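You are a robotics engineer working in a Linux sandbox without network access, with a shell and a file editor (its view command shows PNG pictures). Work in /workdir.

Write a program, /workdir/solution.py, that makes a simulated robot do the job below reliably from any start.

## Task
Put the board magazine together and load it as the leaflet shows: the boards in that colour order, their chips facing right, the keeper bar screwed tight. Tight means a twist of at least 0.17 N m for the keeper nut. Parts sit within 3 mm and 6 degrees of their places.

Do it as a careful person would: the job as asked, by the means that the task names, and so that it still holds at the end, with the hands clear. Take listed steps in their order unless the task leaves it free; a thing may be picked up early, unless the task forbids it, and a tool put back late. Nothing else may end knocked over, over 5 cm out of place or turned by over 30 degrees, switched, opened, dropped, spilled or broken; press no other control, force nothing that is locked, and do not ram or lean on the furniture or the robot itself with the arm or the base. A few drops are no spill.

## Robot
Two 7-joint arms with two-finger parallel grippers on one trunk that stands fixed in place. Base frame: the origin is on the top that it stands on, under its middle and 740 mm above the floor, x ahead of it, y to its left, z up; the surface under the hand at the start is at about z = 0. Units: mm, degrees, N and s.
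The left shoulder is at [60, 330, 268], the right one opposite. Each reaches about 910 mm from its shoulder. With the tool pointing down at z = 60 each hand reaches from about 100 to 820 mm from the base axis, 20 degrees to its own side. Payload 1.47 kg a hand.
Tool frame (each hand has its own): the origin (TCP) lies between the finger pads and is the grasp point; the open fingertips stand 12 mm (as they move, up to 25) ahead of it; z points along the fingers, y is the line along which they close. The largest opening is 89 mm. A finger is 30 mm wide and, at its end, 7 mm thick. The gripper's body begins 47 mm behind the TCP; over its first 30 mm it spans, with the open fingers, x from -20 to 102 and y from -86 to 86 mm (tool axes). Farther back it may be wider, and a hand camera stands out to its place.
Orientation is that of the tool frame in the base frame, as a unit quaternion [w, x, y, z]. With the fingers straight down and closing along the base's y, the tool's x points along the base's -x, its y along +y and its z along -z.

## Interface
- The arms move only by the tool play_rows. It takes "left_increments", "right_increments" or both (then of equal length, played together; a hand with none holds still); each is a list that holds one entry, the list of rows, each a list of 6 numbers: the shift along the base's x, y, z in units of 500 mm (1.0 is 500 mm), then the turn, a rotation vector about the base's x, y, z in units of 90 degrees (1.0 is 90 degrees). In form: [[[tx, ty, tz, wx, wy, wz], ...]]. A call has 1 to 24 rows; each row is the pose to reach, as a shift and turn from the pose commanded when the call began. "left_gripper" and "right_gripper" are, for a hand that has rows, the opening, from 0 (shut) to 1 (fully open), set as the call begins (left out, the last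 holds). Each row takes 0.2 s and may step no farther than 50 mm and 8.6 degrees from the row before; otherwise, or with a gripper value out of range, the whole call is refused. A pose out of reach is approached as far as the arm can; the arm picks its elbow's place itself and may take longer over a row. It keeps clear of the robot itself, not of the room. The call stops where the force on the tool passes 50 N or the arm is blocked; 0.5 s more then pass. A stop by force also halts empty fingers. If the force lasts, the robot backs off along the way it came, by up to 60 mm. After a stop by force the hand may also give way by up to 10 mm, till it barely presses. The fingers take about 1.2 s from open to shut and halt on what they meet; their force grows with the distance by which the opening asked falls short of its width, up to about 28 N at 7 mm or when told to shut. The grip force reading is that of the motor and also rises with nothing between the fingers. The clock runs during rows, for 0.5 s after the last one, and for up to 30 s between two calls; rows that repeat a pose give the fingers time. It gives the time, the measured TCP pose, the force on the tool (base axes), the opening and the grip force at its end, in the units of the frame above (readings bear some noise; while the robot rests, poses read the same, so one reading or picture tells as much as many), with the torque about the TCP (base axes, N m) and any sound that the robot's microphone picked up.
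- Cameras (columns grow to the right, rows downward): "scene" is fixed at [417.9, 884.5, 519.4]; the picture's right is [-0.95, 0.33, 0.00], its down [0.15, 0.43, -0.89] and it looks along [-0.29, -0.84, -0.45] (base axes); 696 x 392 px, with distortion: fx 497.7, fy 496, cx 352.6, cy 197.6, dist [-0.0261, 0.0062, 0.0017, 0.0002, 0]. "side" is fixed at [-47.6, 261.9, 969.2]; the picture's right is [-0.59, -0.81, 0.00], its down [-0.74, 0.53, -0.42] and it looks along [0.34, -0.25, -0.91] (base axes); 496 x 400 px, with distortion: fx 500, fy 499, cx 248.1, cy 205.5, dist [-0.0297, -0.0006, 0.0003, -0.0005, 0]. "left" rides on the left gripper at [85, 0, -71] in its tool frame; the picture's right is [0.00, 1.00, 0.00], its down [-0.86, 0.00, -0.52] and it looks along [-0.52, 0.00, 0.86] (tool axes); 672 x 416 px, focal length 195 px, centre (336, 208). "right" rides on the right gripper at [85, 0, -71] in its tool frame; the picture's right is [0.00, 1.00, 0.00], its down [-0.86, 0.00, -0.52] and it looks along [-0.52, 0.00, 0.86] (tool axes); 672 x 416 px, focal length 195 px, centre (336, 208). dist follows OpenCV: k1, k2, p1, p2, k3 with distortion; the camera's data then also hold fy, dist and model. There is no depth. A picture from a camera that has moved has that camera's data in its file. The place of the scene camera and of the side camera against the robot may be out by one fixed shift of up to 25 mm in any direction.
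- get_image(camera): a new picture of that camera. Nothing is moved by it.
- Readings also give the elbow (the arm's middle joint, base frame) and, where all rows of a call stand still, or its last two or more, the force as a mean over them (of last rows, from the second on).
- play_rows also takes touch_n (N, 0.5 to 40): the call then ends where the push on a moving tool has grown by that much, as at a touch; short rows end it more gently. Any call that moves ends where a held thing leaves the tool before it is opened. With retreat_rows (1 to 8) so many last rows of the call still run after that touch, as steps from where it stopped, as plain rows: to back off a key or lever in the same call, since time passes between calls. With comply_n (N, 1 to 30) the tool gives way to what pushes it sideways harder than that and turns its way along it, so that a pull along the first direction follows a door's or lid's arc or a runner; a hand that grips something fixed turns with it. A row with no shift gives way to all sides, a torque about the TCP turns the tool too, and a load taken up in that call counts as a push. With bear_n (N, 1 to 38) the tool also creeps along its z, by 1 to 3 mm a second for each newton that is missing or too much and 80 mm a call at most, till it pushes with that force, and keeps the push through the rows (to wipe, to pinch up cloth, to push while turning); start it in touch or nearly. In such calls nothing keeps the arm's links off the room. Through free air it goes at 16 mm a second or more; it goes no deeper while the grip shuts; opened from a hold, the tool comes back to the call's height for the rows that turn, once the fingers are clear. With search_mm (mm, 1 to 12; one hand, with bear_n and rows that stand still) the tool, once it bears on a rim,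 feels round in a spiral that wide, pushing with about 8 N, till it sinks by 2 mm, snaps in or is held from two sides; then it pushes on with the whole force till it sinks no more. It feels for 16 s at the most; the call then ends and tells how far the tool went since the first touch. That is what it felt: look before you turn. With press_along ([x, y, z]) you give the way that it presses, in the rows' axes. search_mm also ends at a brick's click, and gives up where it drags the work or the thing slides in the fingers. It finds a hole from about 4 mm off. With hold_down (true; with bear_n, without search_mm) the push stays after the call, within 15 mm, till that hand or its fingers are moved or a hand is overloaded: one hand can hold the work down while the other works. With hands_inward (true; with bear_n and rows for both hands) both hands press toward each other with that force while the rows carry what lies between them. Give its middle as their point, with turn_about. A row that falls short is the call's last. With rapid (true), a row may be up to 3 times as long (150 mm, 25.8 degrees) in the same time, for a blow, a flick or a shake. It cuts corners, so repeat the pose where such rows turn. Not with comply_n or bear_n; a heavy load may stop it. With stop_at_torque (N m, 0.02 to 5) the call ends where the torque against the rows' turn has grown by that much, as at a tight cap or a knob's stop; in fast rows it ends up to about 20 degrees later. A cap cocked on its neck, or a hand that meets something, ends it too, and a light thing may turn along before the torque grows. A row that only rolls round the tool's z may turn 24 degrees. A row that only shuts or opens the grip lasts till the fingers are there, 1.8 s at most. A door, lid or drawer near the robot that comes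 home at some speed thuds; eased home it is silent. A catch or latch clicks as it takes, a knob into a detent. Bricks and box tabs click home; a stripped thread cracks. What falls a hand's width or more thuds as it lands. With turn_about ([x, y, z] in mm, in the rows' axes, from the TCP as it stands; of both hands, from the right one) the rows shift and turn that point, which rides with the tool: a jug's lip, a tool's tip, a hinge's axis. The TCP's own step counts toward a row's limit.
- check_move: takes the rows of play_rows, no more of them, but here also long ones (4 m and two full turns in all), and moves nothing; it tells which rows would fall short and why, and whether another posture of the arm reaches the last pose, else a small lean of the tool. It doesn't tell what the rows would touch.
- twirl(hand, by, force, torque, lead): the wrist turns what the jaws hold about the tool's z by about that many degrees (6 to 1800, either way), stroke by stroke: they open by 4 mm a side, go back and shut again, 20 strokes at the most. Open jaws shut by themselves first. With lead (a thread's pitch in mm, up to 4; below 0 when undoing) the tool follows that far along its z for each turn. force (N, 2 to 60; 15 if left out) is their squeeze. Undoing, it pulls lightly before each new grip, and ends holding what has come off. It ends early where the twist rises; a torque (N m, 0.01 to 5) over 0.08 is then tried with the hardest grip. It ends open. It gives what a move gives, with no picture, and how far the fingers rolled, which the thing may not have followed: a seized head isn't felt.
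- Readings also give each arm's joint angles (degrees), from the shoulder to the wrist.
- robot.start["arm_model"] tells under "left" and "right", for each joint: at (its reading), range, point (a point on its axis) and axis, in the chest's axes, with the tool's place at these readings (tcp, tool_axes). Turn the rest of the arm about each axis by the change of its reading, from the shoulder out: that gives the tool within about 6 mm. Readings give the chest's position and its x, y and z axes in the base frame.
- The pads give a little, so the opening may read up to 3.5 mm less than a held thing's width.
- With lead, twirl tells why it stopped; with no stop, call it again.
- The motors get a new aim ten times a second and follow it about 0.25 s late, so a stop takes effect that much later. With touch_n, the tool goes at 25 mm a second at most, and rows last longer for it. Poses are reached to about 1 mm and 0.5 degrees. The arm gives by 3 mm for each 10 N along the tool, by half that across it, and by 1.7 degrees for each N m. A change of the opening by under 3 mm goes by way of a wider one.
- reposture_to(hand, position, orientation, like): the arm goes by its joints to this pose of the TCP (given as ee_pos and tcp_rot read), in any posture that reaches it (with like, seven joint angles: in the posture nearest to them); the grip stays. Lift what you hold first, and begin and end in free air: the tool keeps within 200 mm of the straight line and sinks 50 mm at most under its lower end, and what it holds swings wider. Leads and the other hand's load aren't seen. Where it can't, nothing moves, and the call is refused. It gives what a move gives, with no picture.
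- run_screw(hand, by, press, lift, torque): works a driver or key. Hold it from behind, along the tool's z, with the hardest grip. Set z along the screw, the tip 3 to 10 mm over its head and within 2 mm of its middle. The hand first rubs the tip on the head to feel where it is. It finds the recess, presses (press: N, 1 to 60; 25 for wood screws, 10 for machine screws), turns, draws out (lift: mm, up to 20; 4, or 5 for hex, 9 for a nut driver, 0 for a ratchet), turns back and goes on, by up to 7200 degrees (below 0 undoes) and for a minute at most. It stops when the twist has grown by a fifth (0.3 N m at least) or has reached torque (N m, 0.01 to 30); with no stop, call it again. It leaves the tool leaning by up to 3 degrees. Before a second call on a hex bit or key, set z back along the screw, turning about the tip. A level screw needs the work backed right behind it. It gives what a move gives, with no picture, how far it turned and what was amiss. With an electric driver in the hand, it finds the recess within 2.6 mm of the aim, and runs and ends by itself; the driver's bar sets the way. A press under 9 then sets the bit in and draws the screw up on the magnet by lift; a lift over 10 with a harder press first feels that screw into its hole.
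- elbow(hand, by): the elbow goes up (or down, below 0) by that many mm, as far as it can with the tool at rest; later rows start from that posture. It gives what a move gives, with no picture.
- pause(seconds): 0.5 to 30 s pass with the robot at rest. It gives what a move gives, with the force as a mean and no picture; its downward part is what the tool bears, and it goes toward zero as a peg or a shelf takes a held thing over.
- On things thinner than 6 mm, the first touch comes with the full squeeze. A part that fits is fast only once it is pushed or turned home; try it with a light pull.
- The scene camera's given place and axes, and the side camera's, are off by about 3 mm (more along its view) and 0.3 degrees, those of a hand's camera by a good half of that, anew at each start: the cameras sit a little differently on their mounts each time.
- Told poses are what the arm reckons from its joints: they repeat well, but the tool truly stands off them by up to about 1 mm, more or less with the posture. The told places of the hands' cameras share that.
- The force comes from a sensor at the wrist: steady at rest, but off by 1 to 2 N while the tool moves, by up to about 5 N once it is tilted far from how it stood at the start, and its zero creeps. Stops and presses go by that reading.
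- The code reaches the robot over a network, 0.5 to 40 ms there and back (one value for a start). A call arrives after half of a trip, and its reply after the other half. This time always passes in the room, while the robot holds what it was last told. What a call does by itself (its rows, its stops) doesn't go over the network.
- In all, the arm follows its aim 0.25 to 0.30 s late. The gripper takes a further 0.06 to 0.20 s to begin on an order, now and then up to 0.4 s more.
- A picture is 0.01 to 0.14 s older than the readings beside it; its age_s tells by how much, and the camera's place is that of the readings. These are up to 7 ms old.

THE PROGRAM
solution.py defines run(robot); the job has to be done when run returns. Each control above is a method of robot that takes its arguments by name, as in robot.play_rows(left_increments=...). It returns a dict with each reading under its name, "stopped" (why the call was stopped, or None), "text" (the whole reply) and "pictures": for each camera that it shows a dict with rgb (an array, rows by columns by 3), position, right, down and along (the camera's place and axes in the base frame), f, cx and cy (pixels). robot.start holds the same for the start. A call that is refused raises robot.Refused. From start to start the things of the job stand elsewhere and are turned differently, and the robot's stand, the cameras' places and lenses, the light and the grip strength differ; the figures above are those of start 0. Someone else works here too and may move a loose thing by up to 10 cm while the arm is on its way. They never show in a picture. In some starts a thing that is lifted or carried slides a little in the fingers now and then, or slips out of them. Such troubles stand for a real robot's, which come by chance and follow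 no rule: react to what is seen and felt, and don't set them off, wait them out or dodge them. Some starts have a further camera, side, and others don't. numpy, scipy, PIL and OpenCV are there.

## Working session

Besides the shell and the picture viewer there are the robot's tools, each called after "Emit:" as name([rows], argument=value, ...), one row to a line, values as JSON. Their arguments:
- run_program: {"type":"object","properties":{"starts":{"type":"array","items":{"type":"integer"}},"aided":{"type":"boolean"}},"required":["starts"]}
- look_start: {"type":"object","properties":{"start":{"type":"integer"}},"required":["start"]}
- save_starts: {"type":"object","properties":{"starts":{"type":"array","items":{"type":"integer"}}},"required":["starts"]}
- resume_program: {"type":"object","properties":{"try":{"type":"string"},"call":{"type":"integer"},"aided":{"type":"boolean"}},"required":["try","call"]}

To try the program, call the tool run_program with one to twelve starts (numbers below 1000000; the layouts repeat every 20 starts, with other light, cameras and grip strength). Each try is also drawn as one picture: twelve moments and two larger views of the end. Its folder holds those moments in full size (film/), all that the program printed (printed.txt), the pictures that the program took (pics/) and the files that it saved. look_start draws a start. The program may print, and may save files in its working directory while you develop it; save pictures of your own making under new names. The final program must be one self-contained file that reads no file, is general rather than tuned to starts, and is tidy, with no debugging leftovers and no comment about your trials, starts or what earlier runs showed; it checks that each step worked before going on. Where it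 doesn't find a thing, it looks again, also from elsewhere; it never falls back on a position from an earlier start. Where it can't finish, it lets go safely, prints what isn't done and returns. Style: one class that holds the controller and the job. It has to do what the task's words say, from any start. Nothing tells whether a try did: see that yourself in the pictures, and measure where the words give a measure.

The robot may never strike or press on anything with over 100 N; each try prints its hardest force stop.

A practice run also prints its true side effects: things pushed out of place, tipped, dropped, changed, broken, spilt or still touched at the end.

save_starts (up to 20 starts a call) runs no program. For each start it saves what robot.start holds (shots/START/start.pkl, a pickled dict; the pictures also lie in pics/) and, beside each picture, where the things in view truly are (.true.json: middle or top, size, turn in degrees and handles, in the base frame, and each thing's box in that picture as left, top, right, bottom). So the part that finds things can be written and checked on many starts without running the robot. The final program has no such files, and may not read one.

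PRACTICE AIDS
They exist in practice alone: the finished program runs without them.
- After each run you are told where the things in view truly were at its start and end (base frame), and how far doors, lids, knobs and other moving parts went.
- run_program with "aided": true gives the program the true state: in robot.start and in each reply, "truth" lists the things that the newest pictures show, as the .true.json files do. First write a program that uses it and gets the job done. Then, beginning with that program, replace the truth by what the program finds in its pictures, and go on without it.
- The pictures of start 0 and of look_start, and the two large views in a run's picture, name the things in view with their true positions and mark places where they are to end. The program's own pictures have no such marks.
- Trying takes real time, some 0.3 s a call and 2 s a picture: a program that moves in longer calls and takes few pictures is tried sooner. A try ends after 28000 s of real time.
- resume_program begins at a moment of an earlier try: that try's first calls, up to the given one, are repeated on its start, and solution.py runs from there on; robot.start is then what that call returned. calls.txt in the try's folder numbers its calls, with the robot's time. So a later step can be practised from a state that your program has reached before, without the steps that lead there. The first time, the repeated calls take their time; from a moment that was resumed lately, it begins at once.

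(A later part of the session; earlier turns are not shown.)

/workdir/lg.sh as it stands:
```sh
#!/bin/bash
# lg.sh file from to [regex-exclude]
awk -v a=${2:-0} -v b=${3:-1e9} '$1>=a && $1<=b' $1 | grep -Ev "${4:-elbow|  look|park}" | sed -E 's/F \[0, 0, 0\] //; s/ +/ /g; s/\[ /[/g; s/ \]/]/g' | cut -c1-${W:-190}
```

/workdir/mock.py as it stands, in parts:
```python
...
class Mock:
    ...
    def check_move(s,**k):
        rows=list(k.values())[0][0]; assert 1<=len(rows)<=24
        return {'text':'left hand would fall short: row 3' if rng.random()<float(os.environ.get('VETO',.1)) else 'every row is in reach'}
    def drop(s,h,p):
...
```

```bash
cd /workdir; grep " veto" runs/025_start162/log.txt | sed -E 's/ +/ /g; s/hand would fall short//; s/; another posture.*//' | cut -c1-230 | awk '{k=$1; if (c[k]++<3) print}' | head -40; echo; grep -E " veto|noroute|!!" runs/025_start175/log.txt | sed -E 's/ +/ /g; s/hand would fall short//; s/; another posture.*//' | cut -c1-230 | awk '{k=$1; if (c[k]++<3) print}' | tail -20
```

```text
 3.6 3 veto left [ 69.5 78.7 387.7] -> [ 99.3 258.3 388.5] 40 left : row 13, 14, 15, 16, 17, 18, 19 (row 13: the arm would meet the robot's body; short by 2.0 mm and 75.0 degrees
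 3.6 3 veto left [ 69.5 78.7 387.7] -> [ 99.3 258.3 388.5] 45 left : row 15, 16, 17, 18, 19, 20, 21, 22 (row 15: the arm would meet the robot's body; short by 2.0 mm and 87.0 degrees
 3.6 3 veto left [ 69.5 78.7 387.7] -> [ 99.3 258.3 388.5] 44 left : row 14, 15, 16, 17, 18, 19, 20, 21 (row 14: the arm would meet the robot's body; short by 2.0 mm and 75.0 degrees
 18.4 5 veto left [ 69.6 78.5 387.7] -> [ 99.3 258.3 388.5] 40 left : row 14, 15, 16, 17, 18, 19 (row 14: the arm would meet the robot's body; short by 2.0 mm and 61.0 degrees
 18.4 5 veto left [ 69.6 78.5 387.7] -> [ 99.3 258.3 388.5] 43 left : row 15, 16, 17, 18, 19, 20, 21 (row 15: the arm would meet the robot's body; short by 3.0 mm and 85.0 degrees
 18.4 5 veto left [ 69.6 78.5 387.7] -> [ 99.3 258.3 388.5] 56 left : row 14, 15, 16, 17, 18, 19 (row 14: the arm would meet the robot's body; short by 2.0 mm and 81.0 degrees
 53.9 9 veto right [ 66.6 -218.2 388.4] -> [ 95.9 -399. 388.5] 40 right : row 14, 15, 16, 17, 18, 19 (row 14: the arm would meet the robot's body; short by 2.0 mm and 62.0 degrees
 53.9 9 veto right [ 66.6 -218.2 388.4] -> [ 95.9 -399. 388.5] 45 right : row 16, 17, 18, 19, 20, 21 (row 16: the arm would meet the robot's body; short by 2.0 mm and 66.0 degrees
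 53.9 9 veto right [ 66.6 -218.2 388.4] -> [ 95.9 -399. 388.5] 59 right : row 13, 14, 15, 16, 17, 18, 19 (row 13: the arm would meet the robot's body; short by 4.0 mm and 70.0 degrees
 678.1 83 veto left [230.1 325.1 72.4] -> [229.6 328.1 69.4] 43 left : row 16, 17, 18, 19, 20 (row 16: joint 2, 7 at its end (1 is at the shoulder); short by 2.0 mm and 48.0 degrees
 678.1 83 veto left [230.1 325.1 72.4] -> [229.6 328.1 69.4] 45 left : row 17, 18, 19, 20 (row 17: joint 2, 7 at its end (1 is at the shoulder); short by 2.0 mm and 36.0 degrees
 678.1 84 veto left [230.1 325.1 72.4] -> [229.6 328.1 69.4] 45 left : row 16, 17, 18, 19, 20 (row 16: joint 7 at its end (1 is at the shoulder); short by 1.0 mm and 57.0 degrees
 689.1 86 veto left [230.1 325.1 72.4] -> [229.6 328.1 69.4] 43 left : row 16, 17, 18, 19, 20 (row 16: joint 2, 7 at its end (1 is at the shoulder); short by 2.0 mm and 48.0 degrees
 689.1 86 veto left [230.1 325.1 72.4] -> [229.6 328.1 69.4] 44 left : row 16, 17, 18, 19, 20 (row 16: joint 2, 7 at its end (1 is at the shoulder); short by 2.0 mm and 45.0 degrees
 689.1 86 veto left [230.1 325.1 72.4] -> [229.6 328.1 69.4] 45 left : row 16, 17, 18, 19, 20 (row 16: joint 2, 7 at its end (1 is at the shoulder); short by 2.0 mm and 44.0 degrees
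 965.1 100 veto right [ 162.5 -337.4 77. ] -> [ 162.3 -338.4 77.3] 41 right : row 16, 17, 18, 19 (row 16: joint 7 at its end (1 is at the shoulder); short by 0.0 mm and 41.0 degrees
 965.1 100 veto right [ 162.5 -337.4 77. ] -> [ 162.3 -338.4 77.3] 43 right : row 16, 17, 18, 19 (row 16: joint 2, 7 at its end (1 is at the shoulder); short by 1.0 mm and 42.0 degrees
 965.1 101 veto right [ 162.5 -337.4 77. ] -> [ 162.3 -338.4 77.3] 45 right : row 17, 18, 19, 20, 21 (row 17: joint 2, 7 at its end (1 is at the shoulder); short by 1.0 mm and 48.0 degrees
 978.3 102 veto right [ 162.6 -337.4 77. ] -> [ 162.3 -338.4 77.3] 41 right : row 16, 17, 18, 19 (row 16: joint 7 at its end (1 is at the shoulder); short by 0.0 mm and 41.0 degrees
 978.3 102 veto right [ 162.6 -337.4 77. ] -> [ 162.3 -338.4 77.3] 44 right : row 15, 16, 17, 18 (row 15: joint 2, 7 at its end (1 is at the shoulder); short by 1.0 mm and 40.0 degrees
 978.3 102 veto right [ 162.6 -337.4 77. ] -> [ 162.3 -338.4 77.3] 48 right : row 12, 13, 14 (row 12: joint 2, 7 at its end (1 is at the shoulder); short by 3.0 mm and 35.0 degrees

 3.8 3 veto left [ 64.2 30.2 391.6] -> [ 93.7 210.6 391. ] 40 left : row 13, 14, 15, 16, 17, 18, 19 (row 13: the arm would meet the robot's body; short by 2.0 mm and 75.0 degrees
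 3.8 3 veto left [ 64.2 30.2 391.6] -> [ 93.7 210.6 391. ] 45 left : row 15, 16, 17, 18, 19, 20, 21, 22 (row 15: the arm would meet the robot's body; short by 2.0 mm and 87.0 degrees
 3.8 3 veto left [ 64.2 30.2 391.6] -> [ 93.7 210.6 391. ] 44 left : row 14, 15, 16, 17, 18, 19, 20, 21 (row 14: the arm would meet the robot's body; short by 3.0 mm and 75.0 degrees
 17.5 5 veto left [ 64.2 30.1 391.5] -> [ 93.7 210.6 391. ] 40 left : row 13, 14, 15, 16, 17, 18, 19 (row 13: the arm would meet the robot's body; short by 2.0 mm and 75.0 degrees
 17.5 5 veto left [ 64.2 30.1 391.5] -> [ 93.7 210.6 391. ] 43 left : row 15, 16, 17, 18, 19, 20, 21 (row 15: the arm would meet the robot's body; short by 3.0 mm and 84.0 degrees
 17.5 5 veto left [ 64.2 30.1 391.5] -> [ 93.7 210.6 391. ] 56 left : row 14, 15, 16, 17, 18, 19 (row 14: the arm would meet the robot's body; short by 2.0 mm and 81.0 degrees
 55.7 9 veto right [ 65.2 -271.1 391.9] -> [ 94.6 -451.3 391.6] 40 right : row 14, 15, 16, 17, 18, 19 (row 14: the arm would meet the robot's body; short by 2.0 mm and 61.0 degrees
 55.7 9 veto right [ 65.2 -271.1 391.9] -> [ 94.6 -451.3 391.6] 45 right : row 16, 17, 18, 19, 20, 21 (row 16: the arm would meet the robot's body; short by 2.0 mm and 66.0 degrees
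 55.7 9 veto right [ 65.2 -271.1 391.9] -> [ 94.6 -451.3 391.6] 58 right : row 12, 13, 14, 15, 16, 17, 18, 19 (row 12: the arm would meet the robot's body; short by 4.0 mm and 80.0 degrees
 176.9 33 !! call the wall slipped out
 206.1 53 veto left [ 38.5 -96.8 208.6] -> [ 90.2 5.3 171. ] 37 left : row 14, 15, 16, 17, 18, 19 (row 14: the arm would meet the robot's body; short by 2.0 mm and 99.0 degrees
 206.1 53 veto left [ 38.5 -96.8 208.6] -> [ 90.2 5.3 171. ] 40 left : row 14, 15, 16, 17, 18, 19, 20 (row 14: joint 1, 7 at its end (1 is at the shoulder); short by 3.0 mm and 100.0 degrees
 206.1 53 veto left [ 38.5 -96.8 208.6] -> [ 90.2 5.3 171. ] 40 left : row 15, 16, 17, 18, 19, 20 (row 15: joint 1, 7 at its end (1 is at the shoulder); short by 4.0 mm and 83.0 degrees
```

```bash
cd /workdir; cat src/a_geom.py
```

```text
"""Builds the board magazine from its kit and loads it as the leaflet shows.

Poses are 4 x 4 matrices (mm). The job is planned in the kit's frame: its origin lies on the table under the
middle of the magazine's base, x points away from the robot, y to the left and z up. Every picture is first
matched to a model of the kit, so that parts, their places and the hands are all measured against the kit.
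"""
from functools import lru_cache
from itertools import islice, product
from types import SimpleNamespace

import cv2
import numpy as np
from scipy.optimize import least_squares
from scipy.spatial.transform import Rotation


# ---------------------------------------------------------------- poses

def shift(x=0.0, y=0.0, z=0.0):
    pose = np.eye(4)
    pose[:3, 3] = x, y, z
    return pose


def twist(six):
    """The pose of a shift (mm) and a rotation vector (degrees)."""
    pose = shift(*six[:3])
    pose[:3, :3] = cv2.Rodrigues(np.radians(np.array(six[3:], float)))[0]
    return pose


def untwist(pose):
    return np.r_[pose[:3, 3], Rotation.from_matrix(pose[:3, :3]).as_rotvec(degrees=True)]


def turn(x=0.0, y=0.0, z=0.0):
    return twist([0, 0, 0, x, y, z])


def frame(origin, x, y, z):
    pose = np.eye(4)
    pose[:3] = np.column_stack([x, y, z, origin])
    return pose


def squared(pose):
    """The pose with its axes made exactly square to each other."""
    left, _, right = np.linalg.svd(pose[:3, :3])
    return frame(pose[:3, 3], *(left @ right).T)


def step_between(start, goal):
    """The shift and the rotation vector, both in the outer axes, that lead from one pose to another."""
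    return np.r_[goal[:3, 3] - start[:3, 3], untwist(goal @ inverse(start))[3:]]


def stepped(start, six):
    pose = turn(*six[3:]) @ start
    pose[:3, 3] = start[:3, 3] + six[:3]
    return pose


def path_through(poses, pace):
    """The first pose, and all on the straight way through the others in steps of at most pace mm."""
    path = list(poses[:1])
    for pose in poses[1:]:
        start, step = path[-1], step_between(path[-1], pose)
        count = int(max(length(step[:3]) / pace, length(step[3:]) / 7.8)) + 1
        path += [stepped(start, step * k / count) for k in range(1, count + 1)]
    return path


def moved(pose, points):
    return np.asarray(points, float) @ pose[..., :3, :3].swapaxes(-1, -2) + (
        pose[:3, 3] if pose.ndim == 2 else pose[:, None, :3, 3])


def unit(vector):
    return vector / np.maximum(np.linalg.norm(vector, axis=-1, keepdims=True), 1e-9)


def heading(pose):
    return np.degrees(np.arctan2(pose[1, 0], pose[0, 0]))


def lean_of(pose):
    """The angle between the pose's z and straight up."""
    return np.degrees(np.arccos(np.clip(pose[2, 2], -1, 1)))


inverse = np.linalg.inv
length = np.linalg.norm
DOWN = turn(y=180)


# ---------------------------------------------------------------- solids: boxes and cylinders

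SOLID = np.dtype([('box', float, (4, 4)), ('paint', 'U8'), ('round', bool)])


def solid(x, y, z, paint='unknown', is_round=False):
    """A box, or the upright cylinder in it. Each side is given as its two ends or as half its length.
    Where the paint is unknown, nothing is expected of the pictures."""
    ends = np.array([sorted(side) if np.ndim(side) else (-side, side) for side in (x, y, z)], float)
    box = shift(*ends.mean(1)) @ np.diag([*np.diff(ends)[:, 0] / 2, 1])
    return np.array([(box, paint, is_round)], SOLID)


def placed(pose, solids):
    solids = solids.copy()
    solids['box'] = pose @ solids['box']
    return solids


def joined(*groups):
    return np.concatenate([np.zeros(0, SOLID), *groups])


def swept(solids):
    """The solids on a short way up and a longer one down."""
    return joined(*(placed(shift(z=z), solids) for z in (30, 0, -40, -80)))


def strut(start, end, half_x, half_y, is_round=False):
    """A link of the robot from one point to another."""
    along = unit(np.subtract(end, start))
    across = unit(np.cross(along, (1, 0, 0) if abs(along[0]) < 0.9 else (0, 1, 0)))
    link = solid(half_x, half_y, (0, length(np.subtract(end, start))), is_round=is_round)
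    return placed(frame(start, np.cross(across, along), across, along), link)


def clearance(first, second, most=60.0):
    """The gap between two groups of solids, by separating axes; below zero where they overlap."""
    def bounds(solids):
        return solids['box'][:, :3, 3], np.abs(solids['box'][:, :3, :3]).sum(2)

    def extent(solids, axes):
        span = np.abs(axes @ solids['box'][:, :3, :3])
        flat = np.where(solids['round'][:, None], np.hypot(span[..., 0], span[..., 1]), span[..., :2].sum(2))
        return flat + span[..., 2]

    (middle_a, half_a), (middle_b, half_b) = bounds(first), bounds(second)
    i, j = np.nonzero((np.abs(middle_a[:, None] - middle_b) - half_a[:, None] - half_b).max(2) < most)
    if not len(i):
        return most
    a, b, apart = first[i], second[j], (middle_a[i] - middle_b[j])[:, None]
    axes_a, axes_b = (unit(s['box'][:, :3, :3].swapaxes(1, 2)) for s in (a, b))
    radial = [apart - (apart * axes).sum(2, keepdims=True) * axes for axes in (axes_a, axes_b)]
    crossed = np.cross(axes_a[:, :, None], axes_b[:, None]).reshape(-1, 9, 3)
    axes = np.concatenate([axes_a, axes_b, crossed, *radial], 1)
    gaps = np.abs((unit(axes) * apart).sum(2)) - extent(a, unit(axes)) - extent(b, unit(axes))
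    return min(most, np.where(length(axes, axis=2) > 1e-3, gaps, -np.inf).max(1).min())


def cast(origin, rays, solids):
    """For each ray: how many ray lengths away it first meets a solid, and which one (-1 for none)."""
    into = inverse(solids['box'])
    start = moved(into, [origin]).astype(np.float32)
    along = (rays @ into[:, :3, :3].swapaxes(1, 2)).astype(np.float32)
    along[np.abs(along) < 1e-9] = 1e-9
    middle, half = -start / along, 1 / np.abs(along)
    enter, leave = (middle - half).max(2), (middle + half).min(2)
    start, along, is_round = start[solids['round'], :, :2], along[solids['round'], :, :2], solids['round']
    speed = (along ** 2).sum(2)
    middle = -(start * along).sum(2) / speed
    room = 1 - ((start + middle[..., None] * along) ** 2).sum(2)
    half = np.sign(room) * np.sqrt(np.abs(room) / speed)
    enter[is_round] = np.maximum(enter[is_round], middle - half)
    leave[is_round] = np.minimum(leave[is_round], middle + half)
    enter[(enter > leave) | (enter < 0)] = np.inf
    reach = enter.min(0)
    return reach, np.where(np.isfinite(reach), enter.argmin(0), -1)


def prism_edges(sides):
    """The edges of a unit prism: both ends and the normals of the two faces that meet there."""
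    edges = []
    for k in range(sides):
        a, b, face, next_face = ((np.cos(t), np.sin(t), 0) for t in
                                 2 * np.pi / sides * (k + np.array([-0.5, 0.5, 0, 1])))
        a, b = (np.array(end) / np.cos(np.pi / sides) for end in (a, b))
        up = np.array([0, 0, 1])
        edges += [(a + up, b + up, face, up), (a - up, b - up, face, -up), (b - up, b + up, face, next_face)]
    return np.array(edges, float)


EDGES = {False: prism_edges(4), True: prism_edges(24)}
```

```bash
cd /workdir; grep "stretched" runs/025_start*/log.txt | sed -E 's/ +/ /g; s/hand would fall short//; s/; another posture.*//; s/runs.025_start//; s/.log.txt//' | cut -c1-200 | awk '{k=$1; if (c[k]++<1) print}' | head -5;  grep "stretched" runs/025_start*/log.txt | sed -E 's/ +/ /g; s/hand would fall short//; s/; another posture.*//; s/runs.025_start//; s/.log.txt//' | cut -c1-200 | awk '{k=$1 $2; if (c[k]++<1) print}' | head -24; echo; W=200 ./lg.sh runs/025_start175/log.txt 170 330 "elbow|  look|park|veto|noroute|likeliest" | head -40
```

```text
160: 3.6 4 veto left [ 63.5 29.5 390.6] -> [ 93. 209.5 391. ] 63 left : row 14 (row 14: the arm is stretched; short by 22.0 mm and 274.0 degrees
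162: 3.6 4 veto left [ 69.5 78.7 387.7] -> [ 99.3 258.3 388.5] 63 left : row 14 (row 14: the arm is stretched; short by 24.0 mm and 272.0 degrees
164: 3.5 4 veto left [ 65. 29. 389.5] -> [ 95.3 209.3 389.3] 63 left : row 14 (row 14: the arm is stretched; short by 22.0 mm and 274.0 degrees
165: 2.9 4 veto left [ 16.7 79.7 386.4] -> [ 47. 259.2 386.2] 64 left : row 15 (row 15: the arm is stretched; short by 18.0 mm and 274.0 degrees
166: 2.9 4 veto left [ 16.9 129.2 387.7] -> [ 47.2 309.4 388.2] 64 left : row 15 (row 15: the arm is stretched; short by 19.0 mm and 274.0 degrees
160: 3.6 4 veto left [ 63.5 29.5 390.6] -> [ 93. 209.5 391. ] 63 left : row 14 (row 14: the arm is stretched; short by 22.0 mm and 274.0 degrees
160: 17.2 7 veto left [ 63.5 29.5 390.5] -> [ 93. 209.5 391. ] 70 left : row 16 (row 16: the arm is stretched; short by 7.0 mm and 227.0 degrees
160: 52.4 12 veto right [ 66.9 -268.6 385.9] -> [ 96.9 -448.7 385.8] 73 right : row 15 (row 15: the arm is stretched; short by 23.0 mm and 240.0 degrees
160: 984.2 133 veto left [-134. -168.5 110.7] -> [ 93.2 54.5 805.9] 52 left : row 15 (row 15: the arm is stretched; short by 48.0 mm and 291.0 degrees
162: 3.6 4 veto left [ 69.5 78.7 387.7] -> [ 99.3 258.3 388.5] 63 left : row 14 (row 14: the arm is stretched; short by 24.0 mm and 272.0 degrees
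162: 18.4 6 veto left [ 69.6 78.5 387.7] -> [ 99.3 258.3 388.5] 70 left : row 16 (row 16: the arm is stretched; short by 7.0 mm and 228.0 degrees
162: 53.9 11 veto right [ 66.6 -218.2 388.4] -> [ 95.9 -399. 388.5] 73 right : row 15, 16, 17, 18 (row 15: the arm is stretched; short by 22.0 mm and 238.0 degrees
162: 965.1 102 veto right [ 162.5 -337.4 77. ] -> [ 162.3 -338.4 77.3] 57 right : row 14, 15, 16, 17 (row 14: the arm is stretched; short by 45.0 mm and 199.0 degrees
164: 3.5 4 veto left [ 65. 29. 389.5] -> [ 95.3 209.3 389.3] 63 left : row 14 (row 14: the arm is stretched; short by 22.0 mm and 274.0 degrees
164: 15.8 6 veto left [ 65. 29. 389.4] -> [ 95.3 209.3 389.3] 70 left : row 16 (row 16: the arm is stretched; short by 7.0 mm and 226.0 degrees
164: 54.6 12 veto right [ 67. -270.6 390.5] -> [ 96.7 -451.1 390.9] 73 right : row 15, 16, 17, 18 (row 15: the arm is stretched; short by 23.0 mm and 240.0 degrees
164: 708.0 85 veto left [-23.3 367.8 112.7] -> [-69.5 395.3 66.1] 92 left : row 13 (row 13: the arm is stretched; short by 16.0 mm and 264.0 degrees
165: 2.9 4 veto left [ 16.7 79.7 386.4] -> [ 47. 259.2 386.2] 64 left : row 15 (row 15: the arm is stretched; short by 18.0 mm and 274.0 degrees
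165: 17.6 6 veto left [ 16.8 79.6 386.4] -> [ 47. 259.2 386.2] 70 left : row 16 (row 16: the arm is stretched; short by 7.0 mm and 224.0 degrees
165: 53.0 11 veto right [ 15.6 -218.4 386.8] -> [ 45.3 -398.7 386.2] 73 right : row 15, 16, 17, 18 (row 15: the arm is stretched; short by 23.0 mm and 240.0 degrees
165: 286.4 41 veto right [-106.1 155.4 145.5] -> [-105.5 152.4 145.5] 56 right : row 13, 14, 15, 16, 17 (row 13: the arm is stretched; short by 18.0 mm and 270.0 degrees
165: 440.4 66 veto left [ 41.6 94. 161. ] -> [ 16.3 95. 174.6] 87 left : row 12, 13, 14, 15, 16, 17, 18, 19, 22 (row 12: the arm is stretched; short by 38.0 mm and 240.0 degrees
165: 525.9 75 veto left [138.8 455. 209.2] -> [138.1 456.5 208.5] 48 left : row 11, 12, 13, 14, 15, 16 (row 11: the arm is stretched; short by 19.0 mm and 258.0 degrees
165: 669.6 99 veto left [127.2 63.7 259. ] -> [ 41.8 108. 805.1] 55 left : row 14, 15, 16, 17, 18, 19 (row 14: the arm is stretched; short by 48.0 mm and 304.0 degrees
165: 672.7 102 veto left [127.2 63.7 259. ] -> [ 41.8 108. 805.1] 56 left : row 14, 15, 16, 17, 18, 19 (row 14: the arm is stretched; short by 51.0 mm and 306.0 degrees
165: 675.9 104 veto left [127.2 63.7 259. ] -> [ 41.8 108. 805.1] 59 left : row 14 (row 14: the arm is stretched; short by 33.0 mm and 335.0 degrees
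165: 679.2 106 veto left [127.2 63.7 259. ] -> [ 41.8 108. 805.1] 60 left : row 15, 18, 20 (row 15: the arm is stretched; short by 34.0 mm and 305.0 degrees
165: 682.1 107 veto left [127.2 63.7 259. ] -> [ 41.8 108. 805.1] 50 left : row 13 (row 13: the arm is stretched; short by 62.0 mm and 322.0 degrees
165: 685.1 109 veto left [127.2 63.7 259. ] -> [ 41.8 108. 805.1] 62 left : row 16 (row 16: the arm is stretched; short by 66.0 mm and 329.0 degrees

 170.5 33 r play_ {'touch_n': 6} [162.2 0.6 80.8] F [0.0, 0.2, 0.1] op 24.4 [58, 28, -5, 106, 4, 47, -39] 
 171.9 33 r play_ [162.6 0.5 81.1] F [0.0, 0.2, 0.0] op 7.2 [58, 28, -5, 106, 3, 47, -39] 
 176.9 33 r play_ [37. 0.2 125.7] F [0.1, 0.5, -0.1] op 12.0 [66, 12, -1, 120, 0, 48, -25] 
 176.9 33 !! call the wall slipped out
 176.9 33 LOCATE wall1
 184.5 33 r repos [93.5 -293. 808.] F [0.0, 0.9, 1.2] op 12.0 [30, -35, 0, 78, 0, 72, 0] 
 189.6 33 l play_ [38.5 0.2 230.] F [-0.2, -0.3, 0.1] op 88.8 [17, -37, 23, 147, 15, 69, 61] 
 190.8 33 l repos [38.8 0.6 229.7] F [-0.2, -0.5, 0.2] op 88.8 [43, -34, 2, 147, 1, 67, 74] 
 196.1 34 l play_ [38. -0.3 229.7] F [-0.3, -0.3, 0.1] op 88.8 [70, -38, -22, 147, -14, 69, -42] 
 197.9 34 l play_ [38.6 0.6 230.] F [-0.3, -0.4, -0.1] op 88.8 [76, -39, -26, 147, -17, 70, -60] 
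 199.2 34 l repos [38.4 0.5 230.1] F [-0.3, -0.5, 0.2] op 88.8 [44, -34, 0, 147, 0, 67, -76] 
 204.5 34 l play_ [40. -87.7 213.2] F [-0.2, -0.3, 0.1] op 88.8 [58, -3, 2, 121, -10, 82, -138] 
 206.1 34 l play_ [38.3 -96.7 208.7] F [-0.2, -0.3, 0.1] op 88.8 [59, 1, 3, 118, -12, 84, -144] 
 206.1 53 edges 3 0 [933 -429 484 84] [90.2 5.3 34.6 40.4 -41.4 -82.8] lean 52 0.88
 206.1 56 !! travel the left hand has no free way
 206.1 56 LOCATE wall1
 206.1 57 !! travel the left hand has no free way
 206.1 57 LOCATE wall1
 206.1 61 !! travel the left hand has no free way
 206.1 61 LOCATE wall1
 206.1 65 !! travel the left hand has no free way
 206.1 65 LOCATE wall1
 206.1 66 !! travel the left hand has no free way
 206.1 66 LOCATE wall1
 206.1 67 !! travel the left hand has no free way
 206.1 67 LOCATE wall1
 206.1 71 !! travel the left hand has no free way
 206.1 71 LOCATE wall1
 206.1 76 !! travel the left hand has no free way
 206.1 76 LOCATE wall1
 206.1 81 !! travel the left hand has no free way
 206.1 81 LOCATE wall1
 206.1 83 !! travel the left hand has no free way
 206.1 83 LOCATE wall1
 206.1 84 !! travel the left hand has no free way
 206.1 84 LOCATE wall1
 206.1 86 !! travel the left hand has no free way
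 206.1 86 LOCATE wall1
 206.1 91 !! travel the left hand has no free way
 206.1 91 LOCATE wall1
```

```bash
cd /workdir; python3 - <<'E'
import re,glob,collections
rows=[]
for f in sorted(glob.glob('runs/025_start*/log.txt')):
    for l in open(f):
        if ' veto' in l:
            m=re.search(r'\] (\d+) (.*)',l); n=int(m.group(1)); d=re.search(r'short by ([\d.]+) mm and ([\d.]+) deg',l)
            r=re.search(r'\(row (\d+): ([^;]*)',l)
            if not d: print('odd',l[:300]); continue
            stride=n//24+1
            rows.append((f[14:17],float(l.split()[0]),n,int(r.group(1))*stride,r.group(2),float(d.group(1)),float(d.group(2)),l))
print(len(rows))
early=[r for r in rows if r[3]<23]
print(len(early))
seen=set()
for r in early:
    if (r[0],r[1]) in seen: continue
    seen.add((r[0],r[1])); print(r[0],re.sub(r' +',' ',r[7]).replace('hand would fall short','')[:230].strip())
print(collections.Counter((r[4][:20],r[6]>20) for r in rows if r[3]>=23))
E
grep -E "!! move" runs/025_start*/log.txt | cut -c1-420
```

```text
2595
35
160 984.2 156 veto left [-134. -168.5 110.7] -> [ 93.2 54.5 805.9] 64 left : row 6, 7, 8, 9, 10, 11, 12, 13, 14, 15, 16, 20, 21, 22 (row 6: the arm would meet the robot's body; short by 37.0 mm and 1.0 degrees; another posture of the
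160 1695.2 1024 veto right [ 91.3 -295.8 805.4] -> [-115.2 -260.8 246.9] 54 right : row 6, 7, 8, 9, 10, 11, 12, 13, 14, 18 (row 6: the arm would meet the robot's body; short by 51.0 mm and 9.0 degrees; another posture of the arm reac
164 1087.3 112 veto left [-133.9 -336. 64.6] -> [-139.3 -337.9 64.1] 5 left : row 3, 4, 5 (row 3: the arm would meet the robot's body; short by 5.0 mm and 0.0 degrees; no clear posture reaches the last pose from here; it does with th
164 1194.1 148 veto right [ 94.3 -297.5 804.9] -> [-148. -227.2 214.7] 46 right : row 11, 12, 13, 14, 15, 16, 17, 18, 19, 21, 22, 23 (row 11: the arm would meet the robot's body; short by 32.0 mm and 8.0 degrees; another posture of t
165 308.2 45 veto right [-105.3 151.3 145.5] -> [-105.5 113.7 86.9] 24 right : row 4, 5 (row 4: the arm would meet the other arm; short by 11.0 mm and 10.0 degrees; another posture of the arm reaches the last pose)
165 313.4 49 veto right [-104.7 113.4 86.6] -> [-106.8 183.9 83.5] 21 right : row 18, 19, 20, 21 (row 18: the arm would meet the other arm; short by 44.0 mm and 0.0 degrees; another posture of the arm reaches the last pose)
166 998.4 100 veto left [-112.3 -306.1 65.1] -> [-110.3 -285.8 109.3] 18 left : row 5, 6, 7, 8, 9, 10, 11, 12, 13, 14, 15, 16, 17, 18 (row 5: the arm would meet the robot's body; short by 2.0 mm and 4.0 degrees; another posture of th
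166 1013.0 123 veto left [-109. -287.7 109.6] -> [ -92.7 -320.1 88. ] 43 left : row 6, 7, 8, 9, 10, 11, 12, 13, 14, 15, 16, 17, 18, 19, 20, 21, 22 (row 6: the arm would meet the other arm; short by 6.0 mm and 10.0 degrees; another po
169 788.6 113 veto right [ 3.9 125. 218.5] -> [ 91.1 -294.8 807.1] 44 right : row 4, 5, 20 (row 4: the arm would meet the other arm; short by 18.0 mm and 3.0 degrees; another posture of the arm reaches the last pose)
174 680.8 87 veto left [ 9.5 369.1 70.8] -> [ 33.7 343.6 71.8] 57 left : row 7, 8, 9, 14, 15, 16 (row 7: the arm would meet the robot's body; short by 3.0 mm and 3.0 degrees; another posture of the arm reaches the last pose)
175 206.1 92 veto left [ 38.5 -96.8 208.6] -> [ 93.8 56.4 805.2] 59 left : row 6, 7, 8, 9, 10, 11, 12, 13, 14, 15, 16, 17, 18, 19, 20 (row 6: the arm would meet the robot's body; short by 15.0 mm and 2.0 degrees; another posture of t
Counter({('the arm is stretched', True): 875, ('the arm would meet t', True): 681, ('joint 7 at its end (', True): 469, ('joint 2, 7 at its en', True): 282, ('joint 1, 7 at its en', True): 126, ('the arm would meet t', False): 82, ('joint 2, 7 at its en', False): 28, ('joint 2, 4 at its en', True): 9, ('joint 1, 2, 7 at its', True): 4, ('joint 4 at its end (', True): 3, ('joint 3, 5 at its en', True): 1})
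runs/025_start164/log.txt: 1085.8   112 !! move the left arm did not get there: it fell short goal [-139.3 -337.9   64.1 -163.9  -43.9   36.3] at [-134.1 -336.1   64.4 -163.9  -44.    36.3] [ 50.  35.  32. 105.   8.  50. 102.] [ 29. -35.   0.  78.   1.  72.  -1.] t: 1085.8 left_ee_pos: [99.7, -216.5, 64.8] left_tcp_rot: [-0.057, 0.943, 0.253, -0.209] left_contact_force: [0.4, 0.4, 0.6] left_torque: [-0.01, 0.0, 0.04]
runs/025_start165/log.txt:  398.9    57 !! move the left arm did not get there: it fell short goal [ 18.   95.9 171.4 179.8   1.9   1. ] at [ 15.1  96.9 166.8 179.9   1.9   0.3] [ 32. -32.   2. 157.   2.  55.  34.] [ 48. -12.  -2. 146.  66.  37.  72.] t: 398.9 left_ee_pos: [300.2, 166.7, 166.4] left_tcp_rot: [0.002, 1.0, 0.009, 0.001] left_contact_force: [0.1, 0.4, -0.3] left_torque: [-0.08, 0.01, 0.01] left_opening:
```

```bash
cd /workdir; W=175 ./lg.sh runs/025_start174/log.txt 640 1900 "elbow|park|veto|noroute|repos|  look" | cut -c1-175 | head -110
```

```text
 642.7 80 l play_ [126.4 71.8 223.4] F [1.1, 0.9, -0.8] op 69.4 [17, -3, -11, 124, 26, 92, 29] 
 644.1 80 l play_ [106.7 74.9 204.5] F [1.1, 0.9, -0.8] op 69.4 [16, -1, -12, 127, 28, 93, 31] 
 644.1 80 fit <genexpr> 2 0.62 moved [1.6 -0.1 0.1 1.2 -0.2 -0.] at [-0.9 2. 166.4 1.1 1. 90.]
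 644.1 81 fit <genexpr> 2 0.61 moved [1.7 -0. 0.1 1.3 -0.2 -0.] at [-0.9 2.1 166.4 1.2 1.1 90.]
 645.9 81 fit <genexpr> 2 0.64 moved [0.3 0.2 -0.8 0.3 0.1 -0.1] at [-0.1 0.3 149.9 -0. -0. 90.]
 645.9 81 fit <genexpr> 2 0.65 moved [0.3 0.2 -0.8 0.4 0.1 -0.1] at [-0.1 0.3 149.9 0. 0.1 90.]
 647.6 81 lower drop 3 hold change [1.9 0.2 -0.6 1.5 -0.3 -0.2]
 650.8 81 r play_ {'touch_n': 5} [3.6 -2.2 144.8] F [-0.4, 0.3, -1.7] op 22.6 [46, 12, 19, 117, 6, 56, 152] 
 650.8 81 lowered True [0.1 -0.4 3. -0. -0. 0.]
 651.7 81 r play_ [3.6 -2.1 144.9] F [-0.4, 0.5, -0.1] op 29.2 [46, 12, 19, 117, 6, 56, 152] 
 653.5 82 fit inspect 2 0.81 moved [-0.2 0.3 0.2 0.6 -0.1 0.1] at [-0.3 -0.2 121.2 0.6 0.4 90.1]
 653.5 82 HOME bar12 [0. 0. 0.] 0.0
 653.5 82 TIGHTEN nut14
 653.5 82 INSTALL nut14 goal [0. 123.5 141. 0. 0. 0.]
 653.5 82 LOCATE nut14
 658.1 82 l play_ [33.6 343.1 71.9] F [0.9, 0.7, -0.6] op 88.9 [0, -9, -25, 154, -16, 58, -13] 
 659.4 82 fit register 1 0.64 moved [0.3 -0.3 -0.3 -0.1 0. 0.] at [0.3 -0.3 -0.3 -0.1 0. 0.]
 664.7 82 l play_ [9.4 363.8 71.4] F [0.8, 0.8, -0.7] op 88.9 [-24, -12, -28, 157, 9, 55, -138] 
 666.2 82 l play_ [9. 368.8 71.9] F [0.9, 0.7, -0.6] op 88.9 [-23, -12, -31, 157, 11, 54, -150] 
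 697.6 89 l play_ [243.7 99. 537.6] F [0.4, 0.6, -0.2] op 88.9 [4, -19, 16, 93, -14, 83, 53] 
 702.5 89 l play_ [121.7 363.3 208.6] F [0.8, 0.7, -0.9] op 88.9 [-21, -10, 2, 130, -12, 80, 123] 
 704.7 89 l play_ [33.8 343.6 72.2] F [0.8, 1.0, -0.7] op 88.9 [-24, -8, -1, 154, -12, 58, 134] 
 704.7 91 likeliest 3 8 [8.9 343. 19. 4.5 0.1 135.3] lean 4 0.93 1966
 704.7 91 likeliest 3 8 [8.9 343.2 19.1 -6.8 -4.2 -110.8] lean 7 0.88 1965
 704.7 93 likeliest 3 18 [8.8 342.9 18.7 0.1 0.2 1.5] lean 0 0.92 1968
 704.7 93 likeliest 3 18 [8.9 343.1 19.7 35.1 -35. -84.8] lean 45 0.56 1796
 704.7 93 locate gave None [8.8 342.9 18.7 0.1 0.2 1.5]
 704.7 111 take nut14 left cost 3.8 op 42 w 24 tip [0. 0. -7.] z [-2.6 -0.1 -9.7] x [-9.6 -0.3 2.6]
 729.6 111 l play_ [31.3 343.8 93.6] F [0.6, 1.0, -0.4] op 41.7 [-28, -21, 0, 160, -8, 54, 159] 
 729.6 111 likeliest 1 1 [8.4 343.3 18.8 0.1 0.2 1.5] lean 0 0.93 564
 731.8 111 l play_ [19.4 343.6 53.4] F [0.7, 0.9, -0.3] op 41.7 [-29, -15, 0, 164, -10, 45, 160] 
 734.0 111 l play_ {'touch_n': 6} [14.6 343.3 35.4] F [0.6, 0.9, -0.5] op 41.7 [-30, -12, 0, 166, -11, 40, 161] 
 735.4 111 l play_ [14.6 343.3 35.6] F [0.8, 0.6, -0.1] op 24.2 [-30, -12, 0, 166, -11, 40, 161] 
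 742.0 112 l play_ [2.6 118.7 187.9] F [0.7, 0.9, -0.7] op 12.1 [10, -47, 22, 158, 7, 79, 142] 
 742.0 112 !! call the keeper nut slipped out
 742.0 112 LOCATE nut14
 756.9 112 r play_ [-1.3 26.8 208.6] F [-0.1, -0.3, -0.1] op 88.9 [45, -5, 23, 134, 23, 29, 20] 
 758.0 112 r play_ [0.1 27.6 208.5] F [0.3, 0.1, -0.3] op 88.9 [45, -5, 23, 134, 23, 29, 20] 
 772.9 113 l play_ [96.7 124.3 208.5] F [0.8, 0.9, -0.7] op 88.9 [44, -17, -28, 134, 0, 85, -102] 
 773.6 113 l play_ [96.9 124.3 208.7] F [0.7, 0.9, -0.8] op 88.9 [44, -17, -28, 134, 0, 85, -102] 
 781.0 114 l play_ [43.9 53.8 261.1] F [0.8, 1.0, -0.8] op 88.9 [17, -1, 4, 119, 16, 111, -8] 
 786.0 114 l play_ [74.7 103.2 247.2] F [0.3, 0.8, -0.7] op 88.9 [8, -11, 6, 126, 10, 99, 128] 
 788.4 114 l play_ [97. 124.6 208.3] F [0.7, 1.0, -0.7] op 88.9 [3, -14, 9, 134, 7, 85, 159] 
 788.4 116 likeliest 3 10 [56.6 162.6 18.2 141.3 -111.2 8.] lean 175 0.87 615
 788.4 116 likeliest 3 10 [56.5 162.9 17.7 -7.3 13.5 -64.8] lean 14 0.83 624
 788.4 118 likeliest 3 18 [56.8 162.5 18.9 41.2 21.9 52.9] lean 45 0.78 616
 788.4 118 likeliest 3 18 [56.7 162.4 19.3 39.1 27. 65.8] lean 45 0.8 606
 798.1 118 l play_ [104.6 155.7 132.8] F [0.8, 0.7, -0.6] op 88.9 [10, -8, -2, 141, 4, 72, 32] 
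 800.0 118 l play_ [103.4 162.8 118.1] F [0.2, 0.8, -0.6] op 88.9 [11, -6, -4, 142, 3, 69, 6] 
 805.4 119 l play_ [103.1 162.7 118.4] F [0.5, 1.1, -0.8] op 88.9 [16, -7, -9, 142, 2, 69, -114] 
 806.4 119 l play_ [103.1 162.7 118.4] F [0.6, 0.9, -0.8] op 88.9 [16, -7, -9, 142, 2, 69, -114] 
 812.2 120 l play_ [98.6 31.6 289.3] F [0.3, 1.0, -0.9] op 88.9 [17, -10, 2, 118, 18, 98, -5] 
 817.2 120 l play_ [116.7 131. 249.3] F [0.3, 0.7, -0.7] op 88.9 [3, -13, 6, 125, 8, 92, 130] 
 819.6 120 l play_ [102.8 162.3 118.3] F [0.3, 0.8, -0.6] op 88.9 [-1, -7, 8, 142, 4, 69, 155] 
 819.6 122 likeliest 3 12 [56.6 162.8 17.5 -153.5 -11.9 -4.5] lean 154 0.76 1052
 819.6 122 likeliest 3 12 [56.4 163.1 16.3 -5.6 19.6 -39.8] lean 20 0.75 1048
 819.6 124 likeliest 3 18 [56.7 163.3 17.9 0.1 0.1 -4.9] lean 0 0.73 1023
 819.6 124 likeliest 3 18 [56.9 162. 19.2 44.7 1.6 3.8] lean 45 0.59 982
 819.6 124 locate gave None [56.7 163.3 17.9 0.1 0.1 -4.9]
 819.6 125 take nut14 left cost 13.4 op 34 w 24 tip [-0. -7.7 0.6] z [-0.2 -2.6 -9.7] x [0.8 9.6 -2.6]
 829.8 126 l play_ [57.9 177.7 100.7] F [0.1, 0.7, -0.8] op 37.4 [6, -38, -12, 173, 11, 47, 75] 
 829.8 126 likeliest 1 1 [57.1 163.9 17.9 0.1 0. -4.8] lean 0 0.67 356
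 832.1 126 l play_ [57.3 167.4 60.] F [0.1, 0.8, -0.9] op 33.9 [11, -28, -13, 175, 16, 34, 72] 
 834.3 126 l play_ {'touch_n': 6} [57.2 162.2 42.1] F [0.2, 0.9, -0.7] op 33.9 [16, -23, -15, 176, 20, 28, 69] 
 835.7 126 l play_ [57.3 162.3 42.2] F [0.2, 1.1, -0.3] op 24.2 [16, -23, -15, 176, 20, 28, 69] 
 846.0 126 r play_ [32.6 7.7 340.4] F [-0.1, -0.2, -0.1] op 69.8 [23, -27, 38, 134, 47, 33, 107] 
 848.0 126 r play_ [-21.8 -3.7 240.3] F [0.1, -0.2, -0.1] op 69.8 [24, -26, 47, 145, 58, 26, 127] 
 849.7 127 fit <genexpr> 2 0.45 moved [-0.6 -1.4 -0.3 -1.2 0.4 0.1] at [-1.6 122.6 171.7 -1. 0.8 -29.7]
 849.7 127 fit <genexpr> 2 0.45 moved [-0.2 -3.8 0.3 9.5 0.4 -0.] at [-2.4 120.3 172.3 9.5 -2.1 -29.7]
 849.7 127 fit <genexpr> 2 0.48 moved [-1.3 1.6 -0.1 1.8 -0.2 0.5] at [-1.2 124.7 170.5 -56.8 15.2 -26.6]
 849.7 127 fit <genexpr> 2 0.49 moved [-1.3 1.4 -1. -8. 0.2 0.4] at [-1.3 124.5 170.3 -46.7 12.8 -27.6]
 849.7 127 fit <genexpr> 2 0.37 moved [0.8 -8.1 -1.2 -11.3 -0.1 -0.2] at [-3.7 116.1 173.6 -30.6 8. -29.2]
 849.7 127 fit <genexpr> 2 0.68 moved [-0.6 -1.3 0.3 11.3 0.9 0.] at [-1.6 122.6 171.8 30.8 -7.2 -28.9]
 849.7 127 fit <genexpr> 2 0.66 moved [-0.4 -1.1 0.8 -8. 0.7 0.] at [-1.4 122.5 171.9 31.5 -7.6 -28.7]
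 849.7 127 fit <genexpr> 2 0.51 moved [0. -1.4 2.4 -2.6 0.3 0.] at [-1.8 121. 172. 56.2 -14.6 -27.]
 849.7 127 !! put_in the keeper nut has turned in the fingers
 859.0 128 r play_ [148.4 20.1 213.9] F [-1.0, 1.4, -0.6] op 69.8 [46, 30, -11, 88, 51, 87, 56] 
 859.0 128 fit <genexpr> 2 0.55 moved [0.3 0.3 0.4 -0.3 0.3 0.] at [0.5 122.9 172.5 -0. 0.6 -89.9]
 859.0 128 fit <genexpr> 2 0.53 moved [0.2 0.8 0.8 -1.7 0.5 0.] at [1. 123. 172.9 -1. 1.8 -89.9]
 859.0 128 fit <genexpr> 2 0.26 moved [0.7 -5. 4.3 4.2 -0.3 -0.2] at [1.5 122.5 178.6 -44. 43.3 -82.9]
 859.0 128 fit <genexpr> 2 0.38 moved [0.7 -3.6 3.6 3.2 -0.5 -0.1] at [-0.2 122.5 177.2 -29.4 28.5 -87.1]
 859.0 128 fit <genexpr> 2 0.46 moved [0.7 -1.8 2.2 2.3 -0.2 -0.] at [-0.8 122.5 174.8 -14.1 13.8 -89.4]
 859.0 128 fit <genexpr> 2 0.34 moved [0.5 0.3 1.3 0.7 0.4 0.1] at [0.1 122.6 173.5 16.5 -15.9 -88.4]
 859.0 128 fit <genexpr> 2 0.35 moved [0.8 -2.3 3.6 -13.3 0.1 0.1] at [-3.9 122.3 173.3 20.9 -20.7 -87.4]
 859.0 128 fit <genexpr> 2 0.36 moved [0.3 6.5 0.5 -6.7 0. 0.] at [3. 122.9 178. 41.5 -41.4 -81.9]
 860.9 129 fit <genexpr> 2 0.54 moved [0.2 -1.1 0.1 -1.1 0.6 -0.] at [-1.1 123.5 156.7 -0.5 1.1 -90.]
 860.9 129 fit <genexpr> 2 0.53 moved [0.1 -1.6 0.2 -2.5 0.8 -0.1] at [-1.6 123.5 156.8 -1.4 2.4 -90.1]
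 860.9 129 fit <genexpr> 2 0.31 moved [0.4 -5. 2.6 2.7 -0.2 -0.1] at [-0.2 123.3 162.2 -45.1 44.4 -83.1]
 860.9 129 fit <genexpr> 2 0.36 moved [0.4 -3.9 2.3 3.7 -0.2 0.] at [-1.5 123.3 160.9 -28.7 28.1 -87.6]
 860.9 129 fit <genexpr> 2 0.42 moved [0.4 -1.9 1.4 4.9 -0.3 0.1] at [-1.3 123.3 158.6 -12.3 11.4 -89.8]
 860.9 129 fit <genexpr> 2 0.54 moved [0.2 -1.5 0.6 -20.8 0.4 -0.4] at [-1.6 123.5 156.6 -0.4 0.7 -89.9]
 860.9 129 fit <genexpr> 2 0.42 moved [0.4 -4. 3.9 -15.1 -0. -0.2] at [-5.5 123.1 157. 19.4 -19.8 -87.7]
 860.9 129 fit <genexpr> 2 0.31 moved [0.2 2.6 5. -3.3 -0.1 0.] at [-3. 123.4 161.4 43.9 -44.3 -80.5]
 862.6 129 lower drop 0 hold change [-0.1 -2. 0.3 30. 1.8 0.4]
 864.9 129 l play_ {'touch_n': 5} [13. 124.5 158.7] F [1.2, 1.4, -1.3] op 24.2 [34, -8, -21, 142, 8, 90, 10] 
 864.9 129 lowered True [0.2 0.4 -3. -0.2 0. -0.]
 866.4 129 l play_ [13. 124.4 158.7] F [0.4, 1.0, -0.8] op 30.0 [34, -8, -21, 142, 8, 90, 10] 
 868.2 129 fit inspect 2 0.93 moved [-0.3 0.7 -11.1 -0.7 1.7 0.] at [0.7 123.8 129.9 0.7 1.9 -90.]
 868.2 140 take nut14 left cost 3.8 op 42 w 24 tip [0. 0. -7.] z [-0.1 2.9 -9.6] x [-0. -9.6 -2.9]
 886.3 141 l play_ [0.2 102.1 227.7] F [-0.2, 1.0, -0.9] op 42.1 [42, -47, 2, 154, -10, 84, -45] 
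 887.5 141 l play_ [0.8 102.2 205.] F [-0.1, 0.8, -1.0] op 42.1 [42, -47, 2, 158, -10, 80, -44] 
 887.5 141 likeliest 1 1 [0.2 123.6 129.9 0.7 1.9 -90.] lean 2 0.96 117
 889.7 141 l play_ [0.3 112.6 164.7] F [-0.1, 0.7, -0.8] op 42.1 [42, -47, 0, 164, -12, 73, -43] 
 891.9 141 l play_ {'touch_n': 6} [0.6 117.4 147.] F [-0.3, 0.9, -0.9] op 42.1 [42, -46, -1, 167, -13, 69, -43] 
 893.2 141 l play_ [0.9 117.3 147.1] F [-0.1, 0.8, -0.7] op 25.0 [41, -46, -1, 167, -13, 70, -43] 
 900.6 141 r play_ [30.8 -55.1 215.2] F [-0.5, 0.4, -0.4] op 69.8 [56, -18, -3, 149, 74, 34, 73] 
 900.6 142 fit <genexpr> 2 0.56 moved [-0.2 -0.5 0.1 0. 1. 0.] at [-1. 123.9 171.6 0.9 0.7 -89.8]
 900.6 142 fit <genexpr> 2 0.55 moved [-0.5 -0.5 0. 0. 1.6 0.] at [-1. 124.2 171.5 1.4 1.2 -89.8]
 900.6 142 fit <genexpr> 2 0.37 moved [0.6 -0.3 -6. 0. -0.6 -0.] at [-0.8 128.6 168. 46.2 46.3 -80.9]
 900.6 142 fit <genexpr> 2 0.36 moved [-0.3 -0.5 -5.2 0. 0.2 -0.] at [-1. 127.3 167.7 31.5 31.5 -85.8]
```

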